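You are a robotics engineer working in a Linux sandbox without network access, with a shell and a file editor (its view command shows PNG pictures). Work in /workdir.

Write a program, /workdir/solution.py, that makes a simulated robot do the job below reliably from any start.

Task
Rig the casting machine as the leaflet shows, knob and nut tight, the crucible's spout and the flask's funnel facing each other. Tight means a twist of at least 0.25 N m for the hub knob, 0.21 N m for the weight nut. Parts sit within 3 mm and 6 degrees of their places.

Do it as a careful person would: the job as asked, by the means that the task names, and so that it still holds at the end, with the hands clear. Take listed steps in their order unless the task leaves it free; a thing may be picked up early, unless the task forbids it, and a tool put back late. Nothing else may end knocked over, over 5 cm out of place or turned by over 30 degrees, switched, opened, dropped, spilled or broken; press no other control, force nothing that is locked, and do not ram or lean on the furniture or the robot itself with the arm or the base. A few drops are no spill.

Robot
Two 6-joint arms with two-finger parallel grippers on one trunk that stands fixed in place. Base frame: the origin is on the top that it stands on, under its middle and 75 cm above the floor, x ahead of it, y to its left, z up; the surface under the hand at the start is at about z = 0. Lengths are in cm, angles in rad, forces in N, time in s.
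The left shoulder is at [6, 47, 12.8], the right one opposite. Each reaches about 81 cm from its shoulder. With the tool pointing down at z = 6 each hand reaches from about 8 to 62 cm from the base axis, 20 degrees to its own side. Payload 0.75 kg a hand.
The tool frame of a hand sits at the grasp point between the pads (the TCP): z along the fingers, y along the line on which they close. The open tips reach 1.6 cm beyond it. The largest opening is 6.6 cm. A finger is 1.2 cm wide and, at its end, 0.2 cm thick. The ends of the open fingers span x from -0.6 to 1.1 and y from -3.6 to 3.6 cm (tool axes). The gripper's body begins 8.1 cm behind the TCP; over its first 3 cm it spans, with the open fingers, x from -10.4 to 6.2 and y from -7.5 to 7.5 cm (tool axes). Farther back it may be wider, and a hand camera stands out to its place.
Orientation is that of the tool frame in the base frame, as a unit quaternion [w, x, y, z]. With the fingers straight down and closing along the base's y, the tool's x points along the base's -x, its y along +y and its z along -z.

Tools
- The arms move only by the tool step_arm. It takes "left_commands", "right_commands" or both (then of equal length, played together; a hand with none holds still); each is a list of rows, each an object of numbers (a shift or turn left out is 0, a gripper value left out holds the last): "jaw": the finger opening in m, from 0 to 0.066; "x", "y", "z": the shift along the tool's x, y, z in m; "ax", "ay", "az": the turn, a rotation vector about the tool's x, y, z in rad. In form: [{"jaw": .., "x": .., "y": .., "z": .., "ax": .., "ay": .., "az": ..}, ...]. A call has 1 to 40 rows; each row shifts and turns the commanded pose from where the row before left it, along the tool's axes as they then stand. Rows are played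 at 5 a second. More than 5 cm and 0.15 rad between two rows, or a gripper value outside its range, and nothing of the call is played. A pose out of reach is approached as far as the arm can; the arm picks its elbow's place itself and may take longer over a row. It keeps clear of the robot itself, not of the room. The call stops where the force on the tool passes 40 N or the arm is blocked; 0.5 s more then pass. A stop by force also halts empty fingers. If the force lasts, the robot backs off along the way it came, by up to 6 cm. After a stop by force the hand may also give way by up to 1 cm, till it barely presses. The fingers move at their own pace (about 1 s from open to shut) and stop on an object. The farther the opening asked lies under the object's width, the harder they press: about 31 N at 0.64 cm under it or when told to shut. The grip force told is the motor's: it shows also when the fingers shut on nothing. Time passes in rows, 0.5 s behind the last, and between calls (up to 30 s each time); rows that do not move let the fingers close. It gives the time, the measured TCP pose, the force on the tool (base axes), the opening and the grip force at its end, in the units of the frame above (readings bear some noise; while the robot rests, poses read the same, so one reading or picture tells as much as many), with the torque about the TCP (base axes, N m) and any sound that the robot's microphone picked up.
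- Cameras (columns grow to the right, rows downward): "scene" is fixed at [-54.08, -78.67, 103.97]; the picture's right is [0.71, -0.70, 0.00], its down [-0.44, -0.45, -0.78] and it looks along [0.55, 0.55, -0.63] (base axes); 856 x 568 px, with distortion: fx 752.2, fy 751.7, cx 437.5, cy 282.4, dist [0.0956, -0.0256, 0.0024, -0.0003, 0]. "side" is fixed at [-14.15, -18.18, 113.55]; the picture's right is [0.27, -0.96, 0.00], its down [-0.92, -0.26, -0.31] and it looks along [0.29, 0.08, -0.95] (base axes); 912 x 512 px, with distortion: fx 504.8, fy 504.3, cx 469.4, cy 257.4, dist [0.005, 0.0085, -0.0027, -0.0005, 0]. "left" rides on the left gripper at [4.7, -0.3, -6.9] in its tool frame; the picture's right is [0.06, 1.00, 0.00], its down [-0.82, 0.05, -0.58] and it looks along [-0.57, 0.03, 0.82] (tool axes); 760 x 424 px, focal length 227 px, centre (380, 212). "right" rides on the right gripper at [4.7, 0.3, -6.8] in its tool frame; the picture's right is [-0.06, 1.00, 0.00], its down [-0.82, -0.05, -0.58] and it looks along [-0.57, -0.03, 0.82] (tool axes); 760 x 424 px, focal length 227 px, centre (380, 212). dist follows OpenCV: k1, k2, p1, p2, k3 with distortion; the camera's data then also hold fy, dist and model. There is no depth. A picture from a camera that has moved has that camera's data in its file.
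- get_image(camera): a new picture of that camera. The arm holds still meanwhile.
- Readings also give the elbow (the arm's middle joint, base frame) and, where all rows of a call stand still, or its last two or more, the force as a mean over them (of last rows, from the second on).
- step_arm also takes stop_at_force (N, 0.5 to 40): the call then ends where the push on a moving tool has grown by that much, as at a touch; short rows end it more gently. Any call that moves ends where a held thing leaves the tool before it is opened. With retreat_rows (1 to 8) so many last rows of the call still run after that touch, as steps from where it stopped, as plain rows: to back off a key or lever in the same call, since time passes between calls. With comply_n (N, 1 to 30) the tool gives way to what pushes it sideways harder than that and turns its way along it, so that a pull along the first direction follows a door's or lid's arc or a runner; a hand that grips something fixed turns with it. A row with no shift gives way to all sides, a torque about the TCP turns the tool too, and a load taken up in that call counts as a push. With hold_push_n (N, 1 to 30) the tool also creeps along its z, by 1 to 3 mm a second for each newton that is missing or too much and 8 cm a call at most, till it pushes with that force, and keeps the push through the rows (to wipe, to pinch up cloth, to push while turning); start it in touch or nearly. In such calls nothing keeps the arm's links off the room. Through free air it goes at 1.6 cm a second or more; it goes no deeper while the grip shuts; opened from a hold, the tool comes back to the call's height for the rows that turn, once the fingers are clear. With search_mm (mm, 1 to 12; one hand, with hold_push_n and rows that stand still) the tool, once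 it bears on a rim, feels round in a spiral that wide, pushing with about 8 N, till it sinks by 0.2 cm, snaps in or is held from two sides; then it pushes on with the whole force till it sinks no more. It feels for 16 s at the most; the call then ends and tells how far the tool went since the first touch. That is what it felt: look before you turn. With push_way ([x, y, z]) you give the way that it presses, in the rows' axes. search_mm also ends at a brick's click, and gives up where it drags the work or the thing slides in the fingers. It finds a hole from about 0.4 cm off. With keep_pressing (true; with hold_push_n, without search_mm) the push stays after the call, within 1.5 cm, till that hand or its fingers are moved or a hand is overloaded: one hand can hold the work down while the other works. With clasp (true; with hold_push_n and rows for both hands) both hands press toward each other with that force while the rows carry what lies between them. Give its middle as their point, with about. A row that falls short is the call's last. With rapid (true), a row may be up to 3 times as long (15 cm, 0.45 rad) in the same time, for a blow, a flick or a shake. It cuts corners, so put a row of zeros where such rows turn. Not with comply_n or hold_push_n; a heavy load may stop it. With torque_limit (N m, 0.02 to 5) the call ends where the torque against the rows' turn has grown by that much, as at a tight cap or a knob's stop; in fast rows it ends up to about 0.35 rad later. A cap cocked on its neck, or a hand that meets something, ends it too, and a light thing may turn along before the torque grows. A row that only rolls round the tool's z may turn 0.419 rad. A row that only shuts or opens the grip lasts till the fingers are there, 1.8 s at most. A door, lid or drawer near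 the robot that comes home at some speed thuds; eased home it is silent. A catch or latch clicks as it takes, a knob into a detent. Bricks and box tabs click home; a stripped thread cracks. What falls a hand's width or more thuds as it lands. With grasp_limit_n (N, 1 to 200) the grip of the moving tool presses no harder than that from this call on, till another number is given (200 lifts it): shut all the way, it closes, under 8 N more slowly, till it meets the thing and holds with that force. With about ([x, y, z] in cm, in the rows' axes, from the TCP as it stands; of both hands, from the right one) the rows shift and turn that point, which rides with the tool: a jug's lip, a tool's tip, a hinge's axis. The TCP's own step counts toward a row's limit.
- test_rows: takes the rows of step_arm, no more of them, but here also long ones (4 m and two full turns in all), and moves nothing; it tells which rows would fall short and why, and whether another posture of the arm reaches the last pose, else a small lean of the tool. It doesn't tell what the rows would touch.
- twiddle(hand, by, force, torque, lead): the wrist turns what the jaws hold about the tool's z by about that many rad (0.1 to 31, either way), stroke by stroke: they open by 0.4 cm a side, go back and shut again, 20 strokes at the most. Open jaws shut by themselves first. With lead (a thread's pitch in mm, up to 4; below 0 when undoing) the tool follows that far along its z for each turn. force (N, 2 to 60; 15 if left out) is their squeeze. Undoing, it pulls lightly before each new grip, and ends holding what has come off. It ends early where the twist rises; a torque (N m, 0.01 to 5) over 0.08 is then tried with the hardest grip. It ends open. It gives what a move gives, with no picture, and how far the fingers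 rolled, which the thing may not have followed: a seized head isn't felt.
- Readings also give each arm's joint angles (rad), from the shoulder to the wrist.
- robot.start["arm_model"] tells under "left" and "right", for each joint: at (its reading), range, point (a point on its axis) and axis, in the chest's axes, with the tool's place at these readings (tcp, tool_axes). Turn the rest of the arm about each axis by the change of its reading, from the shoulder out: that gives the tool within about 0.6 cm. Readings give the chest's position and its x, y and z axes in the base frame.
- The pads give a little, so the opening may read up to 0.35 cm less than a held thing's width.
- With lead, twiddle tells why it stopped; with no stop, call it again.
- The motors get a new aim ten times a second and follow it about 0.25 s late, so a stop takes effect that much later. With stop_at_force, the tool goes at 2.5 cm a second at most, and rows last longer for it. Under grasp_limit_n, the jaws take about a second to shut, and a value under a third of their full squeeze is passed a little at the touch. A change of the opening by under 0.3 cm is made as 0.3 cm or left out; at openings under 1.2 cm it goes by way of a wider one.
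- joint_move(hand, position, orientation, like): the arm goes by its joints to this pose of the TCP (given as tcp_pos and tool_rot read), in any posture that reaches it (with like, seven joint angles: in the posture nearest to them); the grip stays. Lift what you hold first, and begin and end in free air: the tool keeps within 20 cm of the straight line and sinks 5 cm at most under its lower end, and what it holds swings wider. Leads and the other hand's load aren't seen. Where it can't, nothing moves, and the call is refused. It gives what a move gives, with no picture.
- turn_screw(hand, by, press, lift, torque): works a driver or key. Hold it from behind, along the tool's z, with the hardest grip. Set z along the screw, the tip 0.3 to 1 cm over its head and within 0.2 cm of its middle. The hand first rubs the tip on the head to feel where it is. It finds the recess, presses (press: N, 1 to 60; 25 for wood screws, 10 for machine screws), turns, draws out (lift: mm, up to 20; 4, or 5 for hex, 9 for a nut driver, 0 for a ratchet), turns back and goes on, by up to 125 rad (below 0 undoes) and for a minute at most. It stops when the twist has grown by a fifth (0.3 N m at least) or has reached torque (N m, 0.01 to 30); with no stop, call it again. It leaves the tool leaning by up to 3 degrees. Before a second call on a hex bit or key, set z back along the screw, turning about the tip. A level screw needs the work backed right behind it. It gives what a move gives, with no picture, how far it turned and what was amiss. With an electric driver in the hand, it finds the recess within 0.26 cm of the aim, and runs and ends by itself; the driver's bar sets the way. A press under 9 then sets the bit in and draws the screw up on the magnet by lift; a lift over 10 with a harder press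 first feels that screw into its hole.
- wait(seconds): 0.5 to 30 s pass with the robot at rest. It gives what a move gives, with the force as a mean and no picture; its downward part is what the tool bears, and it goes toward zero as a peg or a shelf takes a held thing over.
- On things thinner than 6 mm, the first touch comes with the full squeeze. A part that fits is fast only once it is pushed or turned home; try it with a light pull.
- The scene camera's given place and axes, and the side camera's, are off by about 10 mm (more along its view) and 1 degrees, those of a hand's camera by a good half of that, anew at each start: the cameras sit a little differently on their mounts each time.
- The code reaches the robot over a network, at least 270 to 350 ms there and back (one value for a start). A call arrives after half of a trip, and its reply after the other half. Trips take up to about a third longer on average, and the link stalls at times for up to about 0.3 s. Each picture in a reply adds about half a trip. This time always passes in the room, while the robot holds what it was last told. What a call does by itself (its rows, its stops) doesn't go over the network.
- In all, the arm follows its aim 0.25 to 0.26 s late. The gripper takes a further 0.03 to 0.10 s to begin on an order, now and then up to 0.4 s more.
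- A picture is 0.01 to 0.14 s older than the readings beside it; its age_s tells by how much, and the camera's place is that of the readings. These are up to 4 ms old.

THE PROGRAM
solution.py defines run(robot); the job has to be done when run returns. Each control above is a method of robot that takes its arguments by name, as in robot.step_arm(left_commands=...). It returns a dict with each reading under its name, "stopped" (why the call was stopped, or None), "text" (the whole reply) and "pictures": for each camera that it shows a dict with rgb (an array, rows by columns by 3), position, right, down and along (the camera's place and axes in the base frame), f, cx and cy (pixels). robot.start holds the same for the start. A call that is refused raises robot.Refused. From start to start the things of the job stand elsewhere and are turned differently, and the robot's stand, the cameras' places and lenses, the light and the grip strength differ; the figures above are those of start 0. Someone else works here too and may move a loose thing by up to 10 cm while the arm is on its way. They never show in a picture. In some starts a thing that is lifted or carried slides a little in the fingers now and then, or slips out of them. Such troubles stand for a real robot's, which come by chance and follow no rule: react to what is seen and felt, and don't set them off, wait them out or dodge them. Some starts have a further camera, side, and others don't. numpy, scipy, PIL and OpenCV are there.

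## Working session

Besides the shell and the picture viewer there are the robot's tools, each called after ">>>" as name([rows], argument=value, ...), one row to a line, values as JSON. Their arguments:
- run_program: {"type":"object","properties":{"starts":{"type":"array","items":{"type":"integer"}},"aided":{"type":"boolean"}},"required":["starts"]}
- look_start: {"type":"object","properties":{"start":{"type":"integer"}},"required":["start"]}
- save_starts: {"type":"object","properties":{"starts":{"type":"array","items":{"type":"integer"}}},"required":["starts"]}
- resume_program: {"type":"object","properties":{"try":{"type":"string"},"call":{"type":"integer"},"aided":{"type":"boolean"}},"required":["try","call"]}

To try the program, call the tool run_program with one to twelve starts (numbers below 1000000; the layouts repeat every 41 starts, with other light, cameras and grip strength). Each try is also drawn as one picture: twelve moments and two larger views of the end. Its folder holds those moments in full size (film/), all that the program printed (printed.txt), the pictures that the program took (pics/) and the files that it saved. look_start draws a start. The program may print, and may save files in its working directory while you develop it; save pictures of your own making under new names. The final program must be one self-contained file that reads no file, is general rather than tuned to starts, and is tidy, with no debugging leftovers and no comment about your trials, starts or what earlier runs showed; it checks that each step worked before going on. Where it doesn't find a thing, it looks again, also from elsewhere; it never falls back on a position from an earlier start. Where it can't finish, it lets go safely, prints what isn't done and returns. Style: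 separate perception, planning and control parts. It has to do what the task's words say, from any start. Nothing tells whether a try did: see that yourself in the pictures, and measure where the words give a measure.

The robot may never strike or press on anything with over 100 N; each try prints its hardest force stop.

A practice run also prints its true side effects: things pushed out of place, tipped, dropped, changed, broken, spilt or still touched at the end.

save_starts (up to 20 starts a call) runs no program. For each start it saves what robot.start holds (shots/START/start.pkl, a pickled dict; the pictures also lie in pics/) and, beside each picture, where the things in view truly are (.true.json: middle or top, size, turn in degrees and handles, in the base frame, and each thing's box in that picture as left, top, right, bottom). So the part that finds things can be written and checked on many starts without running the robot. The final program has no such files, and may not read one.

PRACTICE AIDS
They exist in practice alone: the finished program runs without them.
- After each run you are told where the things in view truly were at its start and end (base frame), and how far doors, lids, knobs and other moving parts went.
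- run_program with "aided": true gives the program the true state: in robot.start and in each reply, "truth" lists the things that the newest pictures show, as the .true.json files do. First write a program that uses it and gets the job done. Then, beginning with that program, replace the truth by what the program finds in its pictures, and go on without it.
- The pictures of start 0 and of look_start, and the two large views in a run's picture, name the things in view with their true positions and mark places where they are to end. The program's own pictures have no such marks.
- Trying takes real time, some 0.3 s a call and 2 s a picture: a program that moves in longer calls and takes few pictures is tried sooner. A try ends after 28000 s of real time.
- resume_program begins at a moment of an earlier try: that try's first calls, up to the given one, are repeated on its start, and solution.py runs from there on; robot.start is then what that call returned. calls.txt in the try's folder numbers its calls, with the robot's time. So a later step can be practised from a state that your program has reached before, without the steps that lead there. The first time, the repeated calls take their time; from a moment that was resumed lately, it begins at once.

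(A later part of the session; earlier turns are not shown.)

>>> run_program(starts=[210,211,212,213,214,215])

```text
start 210: the program ran to its end; ended at 2227 s after 921 calls; force stops 0; side effects: none; picture: runs/061_start210/film.png
truly, at the start (base frame, cm): casting arm middle [20.7, 21.6, 3.7], turned 177.0 degrees; thick washer middle [36.8, -2.7, 0.4], turned -5.0 degrees; counterweight middle [33.5, 47.6, 0.7], turned 151.0 degrees; counterweight middle [24.6, 43.0, 0.7], turned -13.0 degrees; counterweight middle [22.1, -2.3, 1.7], turned 149.0 degrees; stop rod middle [45.5, 37.0, 6.0], turned -90.0 degrees; flask cradle middle [32.0, -10.2, 1.4], turned -136.0 degrees; plaster flask middle [46.5, -19.5, 2.5], turned -2.0 degrees; crucible carriage middle [10.1, -17.6, 0.9], turned -155.0 degrees; crucible middle [26.7, -32.1, 1.9], turned 128.0 degrees; hub knob middle [46.7, 20.2, 1.1], turned -76.0 degrees; weight nut middle [56.7, 35.3, 0.8], turned -17.0 degrees; weight board middle [35.5, 33.5, 1.5], turned -90.0 degrees; flask chock middle [34.5, -18.0, 1.2], turned -90.0 degrees; arm rest middle [23.0, 6.5, 0.6], turned -90.0 degrees; casting machine leaflet middle [61.9, 6.5, 13.3], turned -90.0 degrees
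truly, at the end (base frame, cm): casting arm middle [37.5, 4.7, 9.9], turned -90.0 degrees; thick washer middle [37.6, 6.5, 7.8], turned 170.0 degrees; counterweight middle [37.6, 18.1, 10.9], turned -172.0 degrees; counterweight middle [37.5, 18.0, 9.5], turned 112.0 degrees; counterweight middle [37.6, 18.0, 8.1], turned 18.0 degrees; stop rod middle [33.9, 1.3, 5.8], turned 105.0 degrees; flask cradle middle [37.4, -7.6, 8.8], turned 89.0 degrees; plaster flask middle [37.4, -7.7, 11.0], turned -91.0 degrees; crucible carriage middle [37.5, -0.6, 8.3], turned 89.0 degrees; crucible middle [37.5, -1.3, 10.1], turned -91.0 degrees; hub knob middle [37.5, 6.5, 9.3], turned 5.0 degrees; weight nut middle [37.6, 18.0, 12.4], turned 172.0 degrees; stepped stick middle [37.0, -46.5, 8.0], turned -90.0 degrees; end knob middle [29.5, -46.5, 2.0], turned -90.0 degrees; stick board middle [33.5, -46.5, 1.0], turned -90.0 degrees; weight board middle [35.5, 33.5, 1.5], turned -90.0 degrees
The machine is rigged.

start 211: the program ran to its end; ended at 2554 s after 1070 calls; force stops 0; side effects: none; picture: runs/061_start211/film.png
truly, at the start (base frame, cm): casting arm middle [21.3, 1.3, 4.5], turned 54.0 degrees; thick washer middle [37.2, 14.9, 0.9], turned 18.0 degrees; counterweight middle [47.4, 13.4, 0.7], turned 24.0 degrees; counterweight middle [33.7, 21.8, 0.7], turned 169.0 degrees; counterweight middle [45.1, 22.6, 0.7], turned -80.0 degrees; stop rod middle [42.9, 41.8, 6.0], turned -81.0 degrees; flask cradle middle [11.8, -24.4, 1.4], turned -107.0 degrees; plaster flask middle [40.3, -30.2, 2.5], turned 47.0 degrees; crucible carriage middle [45.2, -13.4, 0.9], turned 15.0 degrees; crucible middle [25.6, -33.7, 1.9], turned 163.0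 degrees; hub knob middle [10.0, 34.2, 1.1], turned -150.0 degrees; weight nut middle [19.7, 41.2, 1.3], turned -94.0 degrees; arm rest middle [22.4, 5.0, 0.6], turned -95.0 degrees; flask chock middle [34.5, -18.0, 1.2], turned -90.0 degrees; stepped stick middle [37.0, -46.5, 8.0], turned -90.0 degrees; end knob middle [29.5, -46.5, 2.0], turned -90.0 degrees
truly, at the end (base frame, cm): casting arm middle [37.5, 4.7, 9.9], turned -90.0 degrees; thick washer middle [37.5, 6.5, 7.8], turned 158.0 degrees; counterweight middle [37.5, 18.0, 9.5], turned -114.0 degrees; counterweight middle [37.6, 18.0, 10.9], turned 123.0 degrees; counterweight middle [37.6, 18.1, 8.1], turned -161.0 degrees; stop rod middle [33.9, 1.3, 5.8], turned -46.0 degrees; flask cradle middle [37.5, -7.6, 8.7], turned -90.0 degrees; plaster flask middle [37.5, -7.8, 11.0], turned -90.0 degrees; crucible carriage middle [37.6, -0.6, 8.3], turned -89.0 degrees; crucible middle [37.6, -1.3, 10.1], turned -89.0 degrees; hub knob middle [37.5, 6.5, 9.3], turned 7.0 degrees; weight nut middle [37.5, 18.0, 12.4], turned -150.0 degrees; stepped stick middle [37.0, -46.5, 8.0], turned -90.0 degrees; end knob middle [29.5, -46.5, 2.0], turned -90.0 degrees; stick board middle [33.5, -46.5, 1.0], turned -90.0 degrees; weight board middle [33.3, 36.6, 1.5], turned -81.0 degrees
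Trouble: the left arm was held up (stopped in row 8 (left hand): the held thing left the tool; the commanded pose is now the measured one)
Trouble: the crucible does not show in the fingers
The machine is rigged.

start 212: the program ran to its end; ended at 2285 s after 967 calls; force stops 0; side effects: none; picture: runs/061_start212/film.png
truly, at the start (base frame, cm): casting arm middle [15.2, 16.2, 3.7], turned 83.0 degrees; thick washer middle [62.3, 23.5, 0.4], turned -58.0 degrees; counterweight middle [44.5, 8.3, 0.7], turned 168.0 degrees; counterweight middle [40.3, 40.0, 0.7], turned -142.0 degrees; counterweight middle [36.7, 20.2, 1.7], turned 46.0 degrees; stop rod middle [45.5, 27.0, 6.0], turned -90.0 degrees; flask cradle middle [19.9, -36.1, 1.4], turned -2.0 degrees; plaster flask middle [29.1, -14.9, 2.5], turned -177.0 degrees; crucible carriage middle [43.0, -15.9, 0.9], turned 45.0 degrees; crucible middle [35.2, -38.9, 1.9], turned -157.0 degrees; hub knob middle [25.3, 33.8, 1.1], turned 180.0 degrees; weight nut middle [28.2, 18.4, 1.8], turned 37.0 degrees; flask chock middle [34.5, -28.0, 1.2], turned -90.0 degrees; weight board middle [35.5, 23.5, 1.5], turned -90.0 degrees; arm rest middle [17.1, -1.7, 0.6], turned -99.0 degrees; casting machine leaflet middle [61.9, -3.5, 13.3], turned -90.0 degrees
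truly, at the end (base frame, cm): casting arm middle [37.5, -5.3, 9.9], turned -90.0 degrees; thick washer middle [37.5, -3.5, 7.8], turned -7.0 degrees; counterweight middle [37.6, 8.0, 10.9], turned -67.0 degrees; counterweight middle [37.6, 8.1, 8.1], turned -76.0 degrees; counterweight middle [37.6, 8.0, 9.5], turned 170.0 degrees; stop rod middle [33.9, -8.7, 5.8], turned 8.0 degrees; flask cradle middle [37.5, -17.6, 8.7], turned 91.0 degrees; plaster flask middle [37.5, -17.7, 11.0], turned -89.0 degrees; crucible carriage middle [37.5, -10.6, 8.3], turned -90.0 degrees; crucible middle [37.5, -11.3, 10.1], turned -89.0 degrees; hub knob middle [37.5, -3.5, 9.3], turned 169.0 degrees; weight nut middle [37.5, 8.0, 12.4], turned -179.0 degrees; stepped stick middle [37.0, -56.5, 8.0], turned -90.0 degrees; end knob middle [29.5, -56.5, 2.0], turned -90.0 degrees; stick board middle [33.5, -56.5, 1.0], turned -90.0 degrees; flask chock middle [34.5, -28.0, 1.2], turned -90.0 degrees
Trouble: the right arm was held up (stopped in row 5 (right hand): the held thing left the tool; the commanded pose is now the measured one)
The machine is rigged.

start 213: the program ran to its end; ended at 2502 s after 1026 calls; force stops 0; side effects: none; picture: runs/061_start213/film.png
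truly, at the start (base frame, cm): casting arm middle [16.8, -9.6, 4.6], turned 93.0 degrees; thick washer middle [23.2, 15.2, 0.4], turned 166.0 degrees; counterweight middle [40.0, 11.6, 0.7], turned 87.0 degrees; counterweight middle [39.6, 41.0, 0.7], turned -46.0 degrees; counterweight middle [39.3, 24.8, 1.7], turned 179.0 degrees; stop rod middle [40.9, 30.0, 6.0], turned -89.0 degrees; flask cradle middle [41.6, -24.7, 1.4], turned -64.0 degrees; plaster flask middle [39.3, -11.8, 2.5], turned 41.0 degrees; crucible carriage middle [27.5, -13.6, 0.9], turned 73.0 degrees; crucible middle [6.7, -30.8, 1.9], turned 112.0 degrees; hub knob middle [5.0, 13.0, 1.1], turned -47.0 degrees; weight nut middle [56.1, 29.8, 0.8], turned -2.0 degrees; flask chock middle [29.5, -23.0, 1.2], turned -90.0 degrees; casting machine leaflet middle [56.9, 1.5, 13.3], turned -90.0 degrees; arm rest middle [15.0, -6.1, 0.6], turned -69.0 degrees; weight board middle [30.9, 26.2, 1.5], turned -89.0 degrees
truly, at the end (base frame, cm): casting arm middle [32.5, -0.3, 9.9], turned -90.0 degrees; thick washer middle [32.5, 1.5, 7.8], turned 54.0 degrees; counterweight middle [32.5, 13.0, 10.9], turned -170.0 degrees; counterweight middle [32.5, 13.0, 8.1], turned -2.0 degrees; counterweight middle [32.5, 13.0, 9.5], turned -21.0 degrees; stop rod middle [28.9, -3.7, 5.8], turned 55.0 degrees; flask cradle middle [32.6, -12.6, 8.7], turned 91.0 degrees; plaster flask middle [32.6, -12.7, 11.0], turned -89.0 degrees; crucible carriage middle [32.5, -5.7, 8.3], turned 91.0 degrees; crucible middle [32.5, -6.4, 10.1], turned -91.0 degrees; hub knob middle [32.5, 1.5, 9.3], turned 23.0 degrees; weight nut middle [32.5, 13.0, 12.4], turned -154.0 degrees; stepped stick middle [32.0,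 -51.5, 8.0], turned -90.0 degrees; end knob middle [24.5, -51.5, 2.0], turned -90.0 degrees; stick board middle [28.5, -51.5, 1.0], turned -90.0 degrees; weight board middle [30.9, 26.4, 1.5], turned -88.0 degrees
Trouble: the left arm was held up (stopped in row 8 (left hand): the held thing left the tool; the commanded pose is now the measured one)
Trouble: the right arm was held up (stopped in row 6 (right hand): the held thing left the tool; the commanded pose is now the measured one)
The machine is rigged.

start 214: the program ran to its end; ended at 2225 s after 969 calls; force stops 0; side effects: none; picture: runs/061_start214/film.png
truly, at the start (base frame, cm): casting arm middle [28.5, -1.3, 4.5], turned -111.0 degrees; thick washer middle [13.2, 1.9, 0.4], turned -117.0 degrees; counterweight middle [14.7, 23.7, 0.7], turned 170.0 degrees; counterweight middle [32.1, 18.8, 1.7], turned -165.0 degrees; counterweight middle [39.2, 37.5, 0.7], turned 0.0 degrees; stop rod middle [45.5, 27.0, 6.0], turned -90.0 degrees; flask cradle middle [42.6, -15.4, 1.4], turned 79.0 degrees; plaster flask middle [26.5, -26.6, 2.5], turned -160.0 degrees; crucible carriage middle [43.1, -26.6, 0.9], turned -87.0 degrees; crucible middle [14.0, -21.4, 1.9], turned -52.0 degrees; hub knob middle [42.7, 9.7, 1.1], turned -131.0 degrees; weight nut middle [23.3, 35.5, 0.8], turned 44.0 degrees; flask chock middle [34.5, -28.0, 1.2], turned -90.0 degrees; weight board middle [35.5, 23.5, 1.5], turned -90.0 degrees; arm rest middle [22.9, -3.5, 0.6], turned -90.0 degrees; casting machine leaflet middle [59.9, -8.3, 13.3], turned -94.0 degrees
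truly, at the end (base frame, cm): casting arm middle [37.5, -5.3, 9.9], turned -90.0 degrees; thick washer middle [37.5, -3.5, 7.8], turned 141.0 degrees; counterweight middle [37.6, 8.0, 10.9], turned -62.0 degrees; counterweight middle [37.6, 8.0, 9.5], turned 149.0 degrees; counterweight middle [37.5, 8.0, 8.1], turned -138.0 degrees; stop rod middle [33.9, -8.7, 5.8], turned -27.0 degrees; flask cradle middle [37.6, -17.6, 8.7], turned 90.0 degrees; plaster flask middle [37.6, -17.9, 11.0], turned -90.0 degrees; crucible carriage middle [37.5, -10.7, 8.3], turned 90.0 degrees; crucible middle [37.5, -11.4, 10.1], turned -89.0 degrees; hub knob middle [37.5, -3.5, 9.3], turned 15.0 degrees; weight nut middle [37.5, 8.0, 12.4], turned 28.0 degrees; stepped stick middle [37.0, -56.5, 8.0], turned -90.0 degrees; end knob middle [29.5, -56.5, 2.0], turned -90.0 degrees; stick board middle [33.5, -56.5, 1.0], turned -90.0 degrees; flask chock middle [34.5, -28.0, 1.2], turned -90.0 degrees
The machine is rigged.

start 215: the program ran to its end; ended at 1949 s after 879 calls; force stops 0; side effects: none; picture: runs/061_start215/film.png
truly, at the start (base frame, cm): casting arm middle [27.2, 20.9, 3.7], turned 180.0 degrees; thick washer middle [52.8, 42.0, 0.4], turned -8.0 degrees; counterweight middle [29.0, -4.0, 0.7], turned -134.0 degrees; counterweight middle [52.9, 33.8, 0.7], turned -142.0 degrees; counterweight middle [14.5, 32.6, 0.7], turned -41.0 degrees; stop rod middle [45.5, 37.0, 6.0], turned -90.0 degrees; flask cradle middle [27.1, -33.5, 1.4], turned -174.0 degrees; plaster flask middle [27.0, 7.4, 2.5], turned 59.0 degrees; crucible carriage middle [42.3, -29.6, 0.9], turned -160.0 degrees; crucible middle [46.1, -18.0, 1.9],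 turned 3.0 degrees; hub knob middle [21.7, 27.2, 1.2], turned -93.0 degrees; weight nut middle [32.5, 45.3, 0.8], turned 143.0 degrees; flask chock middle [34.5, -18.0, 1.2], turned -90.0 degrees; arm rest middle [22.9, 6.5, 0.6], turned -90.0 degrees; weight board middle [35.5, 33.5, 1.5], turned -90.0 degrees; casting machine leaflet middle [62.0, 4.2, 13.3], turned -89.0 degrees
truly, at the end (base frame, cm): casting arm middle [37.5, 4.7, 9.9], turned -90.0 degrees; thick washer middle [37.5, 6.5, 7.8], turned -102.0 degrees; counterweight middle [37.6, 18.0, 8.1], turned 11.0 degrees; counterweight middle [37.6, 18.0, 9.5], turned 67.0 degrees; counterweight middle [37.6, 18.0, 10.9], turned -128.0 degrees; stop rod middle [33.9, 1.3, 5.8], turned -130.0 degrees; flask cradle middle [37.5, -7.7, 8.8], turned -90.0 degrees; plaster flask middle [37.5, -7.8, 11.0], turned -90.0 degrees; crucible carriage middle [37.5, -0.6, 8.3], turned 89.0 degrees; crucible middle [37.5, -1.3, 10.1], turned -91.0 degrees; hub knob middle [37.5, 6.5, 9.3], turned -65.0 degrees; weight nut middle [37.6, 18.0, 12.4], turned 149.0 degrees; stepped stick middle [37.0, -46.5, 8.0], turned -90.0 degrees; end knob middle [29.5, -46.5, 2.0], turned -90.0 degrees; stick board middle [33.5, -46.5, 1.0], turned -90.0 degrees; weight board middle [35.5, 33.5, 1.5], turned -90.0 degrees
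The machine is rigged.
```

View /workdir/runs/061_start211/film.png

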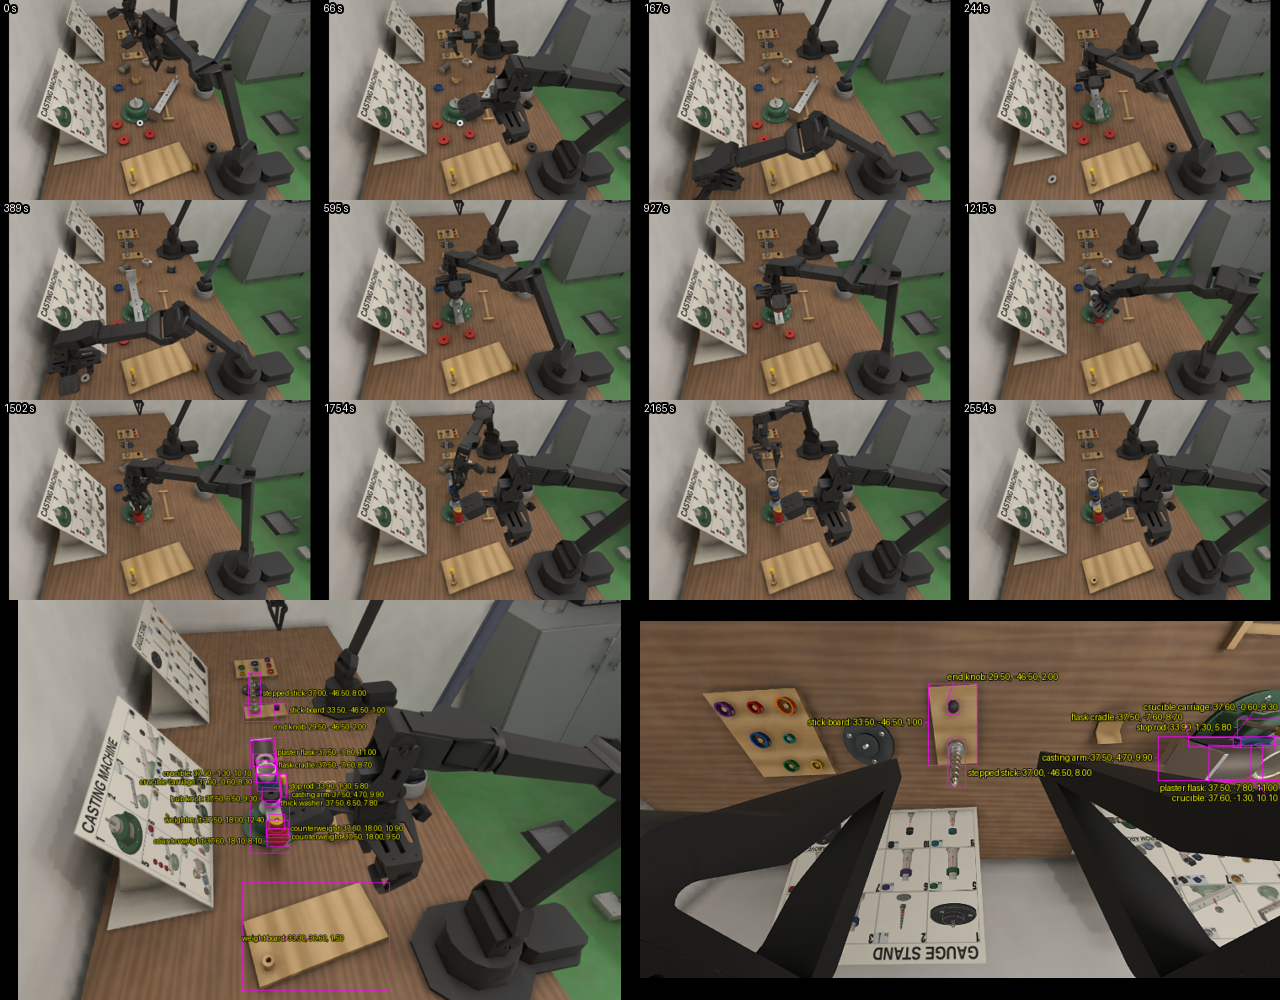

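```bash
cd /workdir; ls runs/061_start211
```

```text
calls.txt
film
film.png
pics
printed.txt
solution.py
```

>>> run_program(starts=[216,217,218,219,220,221])

```text
start 216: the program ran to its end; ended at 2039 s after 894 calls; force stops 0; side effects: none; picture: runs/062_start216/film.png
truly, at the start (base frame, cm): casting arm middle [43.2, -20.0, 4.1], turned -85.0 degrees; thick washer middle [14.4, 7.6, 0.4], turned 70.0 degrees; counterweight middle [32.9, 16.5, 0.7], turned 18.0 degrees; counterweight middle [45.4, 10.7, 0.7], turned 113.0 degrees; counterweight middle [46.2, 19.3, 0.7], turned 136.0 degrees; stop rod middle [52.6, 36.0, 6.0], turned -86.0 degrees; flask cradle middle [26.0, -41.8, 1.4], turned 146.0 degrees; plaster flask middle [27.7, 1.5, 2.5], turned -75.0 degrees; crucible carriage middle [11.8, -15.0, 0.9], turned -150.0 degrees; crucible middle [32.8, -12.9, 1.9], turned -121.0 degrees; hub knob middle [14.9, 15.9, 1.1], turned -80.0 degrees; weight nut middle [37.8, 39.2, 1.0], turned 24.0 degrees; arm rest middle [23.0, 1.5, 0.6], turned -90.0 degrees; flask chock middle [34.5, -23.0, 1.2], turned -90.0 degrees; casting machine leaflet middle [61.7, 0.7, 13.3], turned -91.0 degrees; weight board middle [42.8, 31.8, 1.5], turned -86.0 degrees
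truly, at the end (base frame, cm): casting arm middle [37.5, -0.3, 9.9], turned -90.0 degrees; thick washer middle [37.5, 1.5, 7.8], turned 97.0 degrees; counterweight middle [37.5, 13.1, 10.9], turned -53.0 degrees; counterweight middle [37.5, 13.1, 9.5], turned 117.0 degrees; counterweight middle [37.5, 13.0, 8.1], turned -124.0 degrees; stop rod middle [33.9, -3.7, 5.8], turned -40.0 degrees; flask cradle middle [37.6, -12.6, 8.7], turned 90.0 degrees; plaster flask middle [37.6, -12.8, 11.0], turned -90.0 degrees; crucible carriage middle [37.6, -5.7, 8.3], turned 91.0 degrees; crucible middle [37.6, -6.4, 10.1], turned -90.0 degrees; hub knob middle [37.5, 1.5, 9.3], turned -70.0 degrees; weight nut middle [37.5, 13.0, 12.4], turned 44.0 degrees; stepped stick middle [37.0, -51.5, 8.0], turned -90.0 degrees; end knob middle [29.5, -51.5, 2.0], turned -90.0 degrees; stick board middle [33.5, -51.5, 1.0], turned -90.0 degrees; weight board middle [42.8, 31.9, 1.5], turned -86.0 degrees
The machine is rigged.

start 217: the program ran to its end; ended at 2070 s after 895 calls; force stops 0; side effects: none; picture: runs/062_start217/film.png
truly, at the start (base frame, cm): casting arm middle [28.3, 4.2, 4.1], turned 95.0 degrees; thick washer middle [40.3, 23.4, 0.4], turned -42.0 degrees; counterweight middle [19.6, 20.2, 0.7], turned 157.0 degrees; counterweight middle [54.5, 34.7, 0.7], turned 155.0 degrees; counterweight middle [29.3, 37.6, 1.7], turned -100.0 degrees; stop rod middle [45.5, 37.0, 6.0], turned -90.0 degrees; flask cradle middle [47.2, -12.1, 1.4], turned -53.0 degrees; plaster flask middle [39.2, -8.1, 2.5], turned 102.0 degrees; crucible carriage middle [42.4, -23.9, 0.9], turned 149.0 degrees; crucible middle [11.3, -6.3, 1.9], turned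 -48.0 degrees; hub knob middle [11.4, 33.2, 1.1], turned 125.0 degrees; weight nut middle [38.6, 44.8, 0.8], turned 131.0 degrees; flask chock middle [34.5, -18.0, 1.2], turned -90.0 degrees; arm rest middle [23.0, 6.5, 0.6], turned -90.0 degrees; weight board middle [35.5, 33.5, 1.5], turned -90.0 degrees; casting machine leaflet middle [61.9, 6.5, 13.3], turned -90.0 degrees
truly, at the end (base frame, cm): casting arm middle [37.5, 4.7, 9.9], turned -90.0 degrees; thick washer middle [37.5, 6.4, 7.8], turned 95.0 degrees; counterweight middle [37.6, 17.9, 9.5], turned 132.0 degrees; counterweight middle [37.6, 17.9, 10.9], turned 101.0 degrees; counterweight middle [37.6, 18.0, 8.1], turned 83.0 degrees; stop rod middle [33.9, 1.3, 5.8], turned -116.0 degrees; flask cradle middle [37.6, -7.7, 8.7], turned -90.0 degrees; plaster flask middle [37.6, -7.6, 11.0], turned -90.0 degrees; crucible carriage middle [37.5, -0.7, 8.3], turned 91.0 degrees; crucible middle [37.5, -1.4, 10.1], turned -90.0 degrees; hub knob middle [37.5, 6.5, 9.3], turned 153.0 degrees; weight nut middle [37.5, 18.0, 12.4], turned -90.0 degrees; stepped stick middle [37.0, -46.5, 8.0], turned -90.0 degrees; end knob middle [29.5, -46.5, 2.0], turned -90.0 degrees; stick board middle [33.5, -46.5, 1.0], turned -90.0 degrees; weight board middle [35.5, 33.5, 1.5], turned -90.0 degrees
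The machine is rigged.

start 218: the program ran to its end; ended at 2271 s after 946 calls; force stops 0; side effects: none; picture: runs/062_start218/film.png
truly, at the start (base frame, cm): casting arm middle [13.6, 3.9, 3.7], turned -102.0 degrees; thick washer middle [40.9, 18.6, 0.4], turned 102.0 degrees; counterweight middle [58.2, 33.3, 1.7], turned 81.0 degrees; counterweight middle [15.8, 33.7, 0.7], turned -50.0 degrees; counterweight middle [42.0, 41.5, 1.7], turned 15.0 degrees; stop rod middle [56.8, 40.3, 6.0], turned -89.0 degrees; flask cradle middle [38.9, -4.9, 1.4], turned 109.0 degrees; plaster flask middle [16.6, -34.4, 2.5], turned -122.0 degrees; crucible carriage middle [18.1, -19.4, 0.9], turned 111.0 degrees; crucible middle [43.5, -15.2, 1.9], turned 3.0 degrees; hub knob middle [34.9, 37.3, 2.1], turned -142.0 degrees; weight nut middle [52.1, 33.9, 1.8], turned 159.0 degrees; flask chock middle [34.5, -18.0, 1.2], turned -90.0 degrees; arm rest middle [23.0, 6.5, 0.6], turned -90.0 degrees; casting machine leaflet middle [60.9, 6.1, 13.3], turned -88.0 degrees; weight board middle [46.9, 36.7, 1.5], turned -89.0 degrees
truly, at the end (base frame, cm): casting arm middle [37.5, 4.7, 9.9], turned -90.0 degrees; thick washer middle [37.5, 6.4, 7.8], turned -112.0 degrees; counterweight middle [37.4, 18.0, 10.9], turned -49.0 degrees; counterweight middle [37.5, 17.9, 9.5], turned 67.0 degrees; counterweight middle [37.5, 18.0, 8.1], turned 82.0 degrees; stop rod middle [33.9, 1.3, 5.8], turned -4.0 degrees; flask cradle middle [37.6, -7.7, 8.7], turned 90.0 degrees; plaster flask middle [37.6, -7.8, 11.0], turned -90.0 degrees; crucible carriage middle [37.6, -0.7, 8.3], turned -90.0 degrees; crucible middle [37.6, -1.4, 10.1],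 turned -89.0 degrees; hub knob middle [37.5, 6.5, 9.3], turned 139.0 degrees; weight nut middle [37.5, 18.0, 12.4], turned -130.0 degrees; stepped stick middle [37.0, -46.5, 8.0], turned -90.0 degrees; end knob middle [29.5, -46.5, 2.0], turned -90.0 degrees; stick board middle [33.5, -46.5, 1.0], turned -90.0 degrees; weight board middle [46.9, 36.7, 1.5], turned -89.0 degrees
Trouble: the machine does not show
Trouble: the right arm was held up (stopped in row 14 (right hand): the held thing left the tool; the commanded pose is now the measured one)
The machine is rigged.

start 219: the program ran to its end; ended at 2246 s after 971 calls; force stops 0; side effects: none; picture: runs/062_start219/film.png
truly, at the start (base frame, cm): casting arm middle [20.2, -11.7, 4.8], turned 97.0 degrees; thick washer middle [38.4, 35.0, 0.4], turned -158.0 degrees; counterweight middle [41.1, 3.3, 1.5], turned -89.0 degrees; counterweight middle [49.8, 36.0, 0.7], turned 113.0 degrees; counterweight middle [55.2, 21.5, 0.7], turned -167.0 degrees; stop rod middle [42.0, 26.2, 6.0], turned -89.0 degrees; flask cradle middle [22.3, -34.2, 1.4], turned -165.0 degrees; plaster flask middle [30.7, -14.8, 2.5], turned 101.0 degrees; crucible carriage middle [36.4, -37.9, 0.9], turned 32.0 degrees; crucible middle [39.2, -16.1, 1.9], turned -76.0 degrees; hub knob middle [9.1, -0.8, 1.1], turned 9.0 degrees; weight nut middle [44.4, 9.1, 0.8], turned -170.0 degrees; arm rest middle [22.2, -3.1, 0.6], turned -88.0 degrees; flask chock middle [34.5, -28.0, 1.2], turned -90.0 degrees; weight board middle [32.1, 22.4, 1.5], turned -89.0 degrees; casting machine leaflet middle [60.7, -6.8, 13.3], turned -92.0 degrees
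truly, at the end (base frame, cm): casting arm middle [37.5, -5.3, 9.9], turned -90.0 degrees; thick washer middle [37.5, -3.4, 7.8], turned -78.0 degrees; counterweight middle [37.6, 8.0, 8.1], turned -110.0 degrees; counterweight middle [37.6, 8.1, 9.5], turned 114.0 degrees; counterweight middle [37.6, 8.0, 10.9], turned 111.0 degrees; stop rod middle [33.9, -8.7, 5.8], turned 3.0 degrees; flask cradle middle [37.5, -17.6, 8.7], turned -90.0 degrees; plaster flask middle [37.5, -17.8, 11.0], turned -90.0 degrees; crucible carriage middle [37.5, -10.6, 8.3], turned -90.0 degrees; crucible middle [37.5, -11.3, 10.1], turned -90.0 degrees; hub knob middle [37.5, -3.5, 9.3], turned 97.0 degrees; weight nut middle [37.5, 8.0, 12.4], turned 88.0 degrees; stepped stick middle [37.0, -56.5, 8.0], turned -90.0 degrees; end knob middle [29.5, -56.5, 2.0], turned -90.0 degrees; stick board middle [33.5, -56.5, 1.0], turned -90.0 degrees; flask chock middle [34.5, -28.0, 1.2], turned -90.0 degrees
The machine is rigged.

start 220: the program ran to its end; ended at 2637 s after 1051 calls; force stops 0; side effects: none; picture: runs/062_start220/film.png
truly, at the start (base frame, cm): casting arm middle [15.5, -0.9, 3.7], turned -93.0 degrees; thick washer middle [18.6, 28.1, 0.4], turned -31.0 degrees; counterweight middle [54.7, 23.0, 0.7], turned -166.0 degrees; counterweight middle [9.0, 22.5, 0.7], turned -78.0 degrees; counterweight middle [44.6, 5.1, 0.7], turned 65.0 degrees; stop rod middle [44.9, 20.8, 6.0], turned -90.0 degrees; flask cradle middle [41.6, -16.5, 1.4], turned 165.0 degrees; plaster flask middle [25.1, -19.2, 2.5], turned -165.0 degrees; crucible carriage middle [23.6, -38.4, 0.9], turned 147.0 degrees; crucible middle [38.9, -36.8, 1.9],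 turned 138.0 degrees; hub knob middle [32.4, 40.1, 1.1], turned -27.0 degrees; weight nut middle [34.3, 9.2, 1.4], turned -4.0 degrees; weight board middle [34.9, 17.3, 1.5], turned -90.0 degrees; arm rest middle [21.3, -2.7, 0.6], turned -99.0 degrees; flask chock middle [34.5, -28.0, 1.2], turned -90.0 degrees; casting machine leaflet middle [60.5, -3.5, 13.3], turned -89.0 degrees
truly, at the end (base frame, cm): casting arm middle [37.5, -5.3, 9.9], turned -90.0 degrees; thick washer middle [37.5, -3.5, 7.8], turned 98.0 degrees; counterweight middle [37.6, 8.1, 10.9], turned -83.0 degrees; counterweight middle [37.6, 8.0, 9.5], turned 61.0 degrees; counterweight middle [37.6, 8.0, 8.1], turned 2.0 degrees; stop rod middle [33.9, -8.7, 5.8], turned 9.0 degrees; flask cradle middle [37.6, -17.7, 8.7], turned 90.0 degrees; plaster flask middle [37.6, -17.8, 11.0], turned -90.0 degrees; crucible carriage middle [37.6, -10.6, 8.3], turned -90.0 degrees; crucible middle [37.6, -11.3, 10.1], turned -91.0 degrees; hub knob middle [37.5, -3.5, 9.3], turned 170.0 degrees; weight nut middle [37.5, 8.0, 12.4], turned -121.0 degrees; stepped stick middle [37.0, -56.5, 8.0], turned -90.0 degrees; end knob middle [29.5, -56.5, 2.0], turned -90.0 degrees; stick board middle [33.5, -56.5, 1.0], turned -90.0 degrees; flask chock middle [34.5, -28.0, 1.2], turned -90.0 degrees
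Trouble: the right arm was held up (stopped in row 7 (right hand): the held thing left the tool; the commanded pose is now the measured one)
Trouble: the right arm was held up (stopped in row 2 (right hand): the held thing left the tool; the commanded pose is now the measured one)
The machine is rigged.

start 221: the program ran to its end; ended at 2077 s after 895 calls; force stops 0; side effects: none; picture: runs/062_start221/film.png
truly, at the start (base frame, cm): casting arm middle [47.2, 9.6, 4.0], turned 99.0 degrees; thick washer middle [15.7, -3.6, 0.4], turned 99.0 degrees; counterweight middle [36.9, 42.6, 0.7], turned 177.0 degrees; counterweight middle [31.6, 18.5, 0.7], turned 169.0 degrees; counterweight middle [23.9, 18.3, 1.5], turned 128.0 degrees; stop rod middle [45.5, 37.0, 6.0], turned -90.0 degrees; flask cradle middle [32.1, -5.2, 1.4], turned 169.0 degrees; plaster flask middle [44.6, -12.7, 2.5], turned 26.0 degrees; crucible carriage middle [19.7, -35.0, 0.9], turned -123.0 degrees; crucible middle [15.9, -23.0, 1.9], turned -153.0 degrees; hub knob middle [30.0, 50.0, 1.1], turned -36.0 degrees; weight nut middle [58.9, 32.4, 0.8], turned 5.0 degrees; flask chock middle [34.5, -18.0, 1.2], turned -90.0 degrees; arm rest middle [23.0, 6.5, 0.6], turned -90.0 degrees; weight board middle [35.5, 33.5, 1.5], turned -90.0 degrees; casting machine leaflet middle [61.9, 6.5, 13.3], turned -90.0 degrees
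truly, at the end (base frame, cm): casting arm middle [37.5, 4.7, 9.9], turned -90.0 degrees; thick washer middle [37.6, 6.5, 7.8], turned 146.0 degrees; counterweight middle [37.5, 18.0, 9.5], turned -129.0 degrees; counterweight middle [37.5, 18.0, 10.9], turned 66.0 degrees; counterweight middle [37.5, 18.1, 8.1], turned -36.0 degrees; stop rod middle [33.9, 1.3, 5.8], turned -110.0 degrees; flask cradle middle [37.5, -7.6, 8.8], turned 90.0 degrees; plaster flask middle [37.5, -7.7, 11.0], turned -90.0 degrees; crucible carriage middle [37.5, -0.6, 8.3], turned 91.0 degrees; crucible middle [37.5, -1.3, 10.1], turned -90.0 degrees; hub knob middle [37.5, 6.5, 9.3], turned -142.0 degrees; weight nut middle [37.4, 18.0, 12.4], turned -43.0 degrees; stepped stick middle [37.0, -46.5, 8.0], turned -90.0 degrees; end knob middle [29.5, -46.5, 2.0], turned -90.0 degrees; stick board middle [33.5, -46.5, 1.0], turned -90.0 degrees; weight board middle [35.5, 33.5, 1.5], turned -90.0 degrees
The machine is rigged.
```

View /workdir/runs/062_start218/film.png

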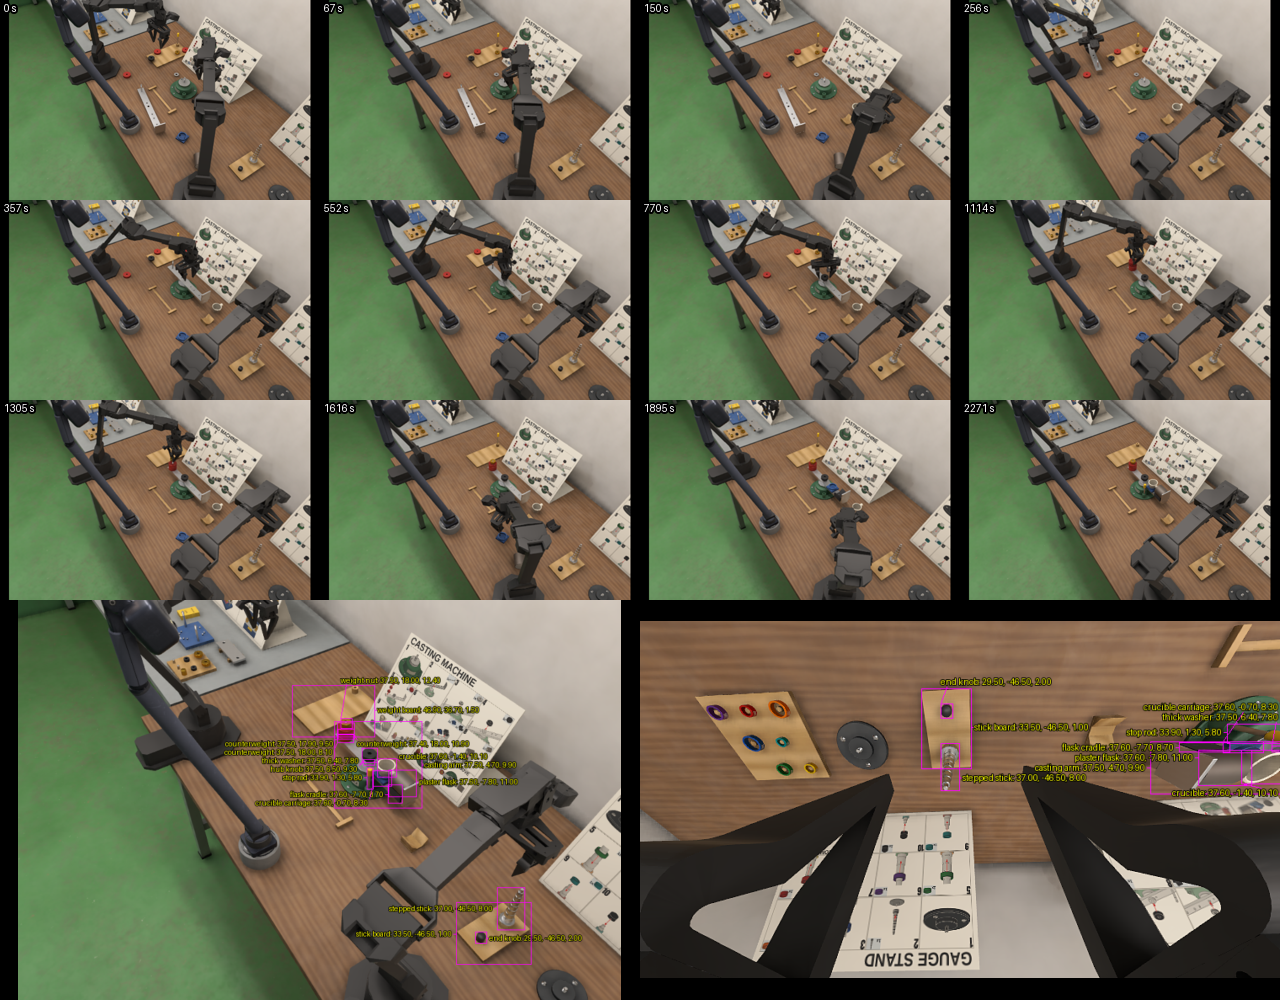

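```bash
cd /workdir; cmp solution.py final_v3.py && cmp solution.py runs/062_start221/solution.py && echo same; grep -n "does not show" solution.py; head -30 runs/062_start218/calls.txt | cut -c1-200; for r in runs/061_* runs/062_*; do echo $r $(grep -c "left the tool" $r/printed.txt); done
```

```text
same
2120:                raise Trouble("the %s does not show in the fingers" % self.load.kind.name)
2261:            raise Trouble("the machine does not show")
2372:            raise Trouble("the %s does not show on its thread" % step.kind.name)
2450:            raise Trouble("the machine's base does not show")
1 4.6 s step_arm
2 7.0 s step_arm
3 7.4 s get_image
4 10.4 s step_arm
5 10.8 s get_image
6 16.8 s step_arm
7 17.2 s get_image
8 21.1 s step_arm
9 21.5 s get_image
10 26.8 s step_arm
11 27.2 s get_image
12 30.2 s step_arm
13 30.5 s get_image
14 40.0 s step_arm
15 43.0 s step_arm
16 43.3 s get_image
17 46.8 s step_arm
18 47.2 s get_image
19 53.2 s step_arm
20 57.1 s step_arm
21 57.5 s get_image
22 60.5 s step_arm
23 60.9 s get_image
24 66.9 s step_arm
25 67.3 s get_image
26 71.2 s step_arm
27 71.5 s get_image
28 76.9 s step_arm
29 77.3 s get_image
30 80.3 s step_arm
runs/061_start210 0
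runs/061_start211 1
runs/061_start212 1
runs/061_start213 2
runs/061_start214 0
runs/061_start215 0
runs/062_start216 0
runs/062_start217 0
runs/062_start218 1
runs/062_start219 0
runs/062_start220 2
runs/062_start221 0
```

```bash
cd /workdir && sed -n 1,60p solution.py; echo ...; grep -n -E "^(class|def|# [-=])|^# " solution.py | head -220 | cut -c1-110; echo; grep -n -E "^import|^from|print\(" solution.py
```

```text
"""Rigs the centrifugal casting machine as its leaflet shows.

Lengths are in cm, angles in rad unless a name says otherwise; a pose is a 4 x 4 matrix.
"""
import collections
import contextlib
import copy
import functools
import itertools

import cv2
import numpy as np
from scipy.spatial import ConvexHull, cKDTree
from scipy.spatial.transform import Rotation

cv2.setNumThreads(1)


# ======================================================================================
# Geometry
# ======================================================================================

X, Y, Z = np.eye(3)
FINGERS_DOWN = np.diag([-1.0, 1.0, -1.0])


def unit(v):
    v = np.asarray(v, float)
    return v / np.maximum(np.linalg.norm(v, axis=-1, keepdims=True), 1e-12)


def wrap(angle):
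    return (angle + np.pi) % (2 * np.pi) - np.pi


def turn(rotvec):
    return cv2.Rodrigues(np.asarray(rotvec, float))[0]


def rotvec_of(matrix):
    return Rotation.from_matrix(matrix[:3, :3]).as_rotvec()


def pose(position=(0, 0, 0), rotation=None):
    out = np.eye(4)
    out[:3, 3] = position
    if rotation is not None:
        out[:3, :3] = rotation
    return out


def inverse(t):
    return pose(-t[:3, :3].T @ t[:3, 3], t[:3, :3].T)


def apply(t, points):
    return np.asarray(points, float) @ t[:3, :3].T + t[:3, 3]


def shifted(t, shift):
...
19:# ======================================================================================
20:# Geometry
21:# ======================================================================================
27:def unit(v):
32:def wrap(angle):
36:def turn(rotvec):
40:def rotvec_of(matrix):
44:def pose(position=(0, 0, 0), rotation=None):
52:def inverse(t):
56:def apply(t, points):
60:def shifted(t, shift):
64:def lifted(poses, by):
68:def backed(tools, by):
73:def nudged(t, change):
78:def carried(lever):
83:def difference(a, b):
87:def swing(a, b):
96:def angle_between(a, b):
100:def heading(v):
104:def tilt(t):
108:def tool_pose(position, yaw, lean=(0, 0, 0)):
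113:def yaw_and_lean(tool):
118:class Shape:
261:class Kinematics:
357:# ======================================================================================
358:# What the things look like
360:# Each body's origin is the middle of its underside. The machine's x axis runs from the
361:# spindle toward the flask, and every part's x axis lies that way once it is mounted.
362:# ======================================================================================
376:def base_shape():
391:def bar_shape():
408:def ring_shape(profile, hole, rims, limbs=(0,)):
415:def with_boss(s, radius, height, hole):
421:def washer_shape():
425:def weight_shape():
429:def knob_shape():
434:def nut_shape():
438:def with_pin_holes(s):
444:def carriage_shape():
452:def cradle_shape():
462:def flask_shape():
468:def with_spout(s):
473:def crucible_shape():
483:def rod_shape():
491:def finger_edges(gap):
504:def finger_solids(gap):
518:def finger_sweep(width, gap):
528:def hand_shape():
542:class Kind:
571:# ======================================================================================
572:# Perception: pictures, and bodies fitted to their edges
573:# ======================================================================================
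575:class View:
700:class Match:
742:class Fit:
754:def evidence(fit):
759:def narrowing(reach):
763:def fit_edges(views, shape, guess, sigma, others=(), reaches=(6, 3, 2), prior=None, about=None):
784:def slide(views, shape, guess, shifts, others=(), least=0):
807:def lattice(reach, pitch, axes=np.eye(3)):
813:class Eye:
857:class Shot(View):
908:def adjust(shots, things, eyes, reaches, rest=()):
941:class Thing:
981:class Plan:
1031:def attitudes(kind, yaw, tilts):
1042:def share_in(colour, shots, points, others):
1048:def judge_colour(shots, kind, fit, others):
1057:def best_views(shots, point, count):
1064:def examine(shots, kind, spot, yaw, tilts, others=()):
1084:def find_turn(shots, kind, where, others):
1095:def settle(shots, kind, fit, others):
1112:def plausibility(kind, fit):
1118:def opened(mask, *size):
1122:def grown(mask, *size):
1126:def clutter(shots, known, top):
1158:class Scene:
1305:def slid_along(view, shape, fit, others):
1312:def fit_loose(scene, thing, shot, reach):
1330:def fit_held(scene, thing, shot, holds, known):
1348:def fit_machine(scene, shot, shaky=False):
1375:def fit_mounted(scene, thing, shots, place):
1393:def find_funnel(scene, flask, shot):
1408:# ======================================================================================
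1409:# Planning
1410:# ======================================================================================
1420:def least(costs):
1424:def shortfall(gap, wanted):
1428:class Grip:
1503:class Step:
1529:def on_spindle(kind, z, **more):
1533:def on_stud(kind, z, **more):
1549:def grasp_costs(kins, grip, tools, obstacles, rise, wanted=True):
1563:def by_turn(costs):
1568:def hidden_from(cameras, spots, bodies):
1575:def blindness(step, target, bodies):
1590:def mount_costs(kins, step, target, obstacles, bodies):
1607:class Move:
1615:def cheapest(moves):
1619:class Planner:
1849:def viewpoints(eye, point, obstacles, bodies, toward=None):
1879:def pulled_in(kin, tool, safe):
1898:def detours(kin, start, goal):
1916:def route(kin, start, goal, obstacles, gap, load=None):
1941:# ======================================================================================
1942:# Control
1943:# ======================================================================================
1945:class Trouble(Exception):
1949:class Arm:
2098:class Hand(Arm):
2405:# ======================================================================================
2406:# The job
2407:# ======================================================================================
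2415:class Job:
2640:def run(robot):

5:import collections
6:import contextlib
7:import copy
8:import functools
9:import itertools
11:import cv2
12:import numpy as np
13:from scipy.spatial import ConvexHull, cKDTree
14:from scipy.spatial.transform import Rotation
2612:                print("Trouble:", trouble)
2637:        print("Not mounted: " + ", ".join(step.kind.name for step in pending) if pending else "The machine is rigged.")
2645:        print("Trouble:", trouble)
```

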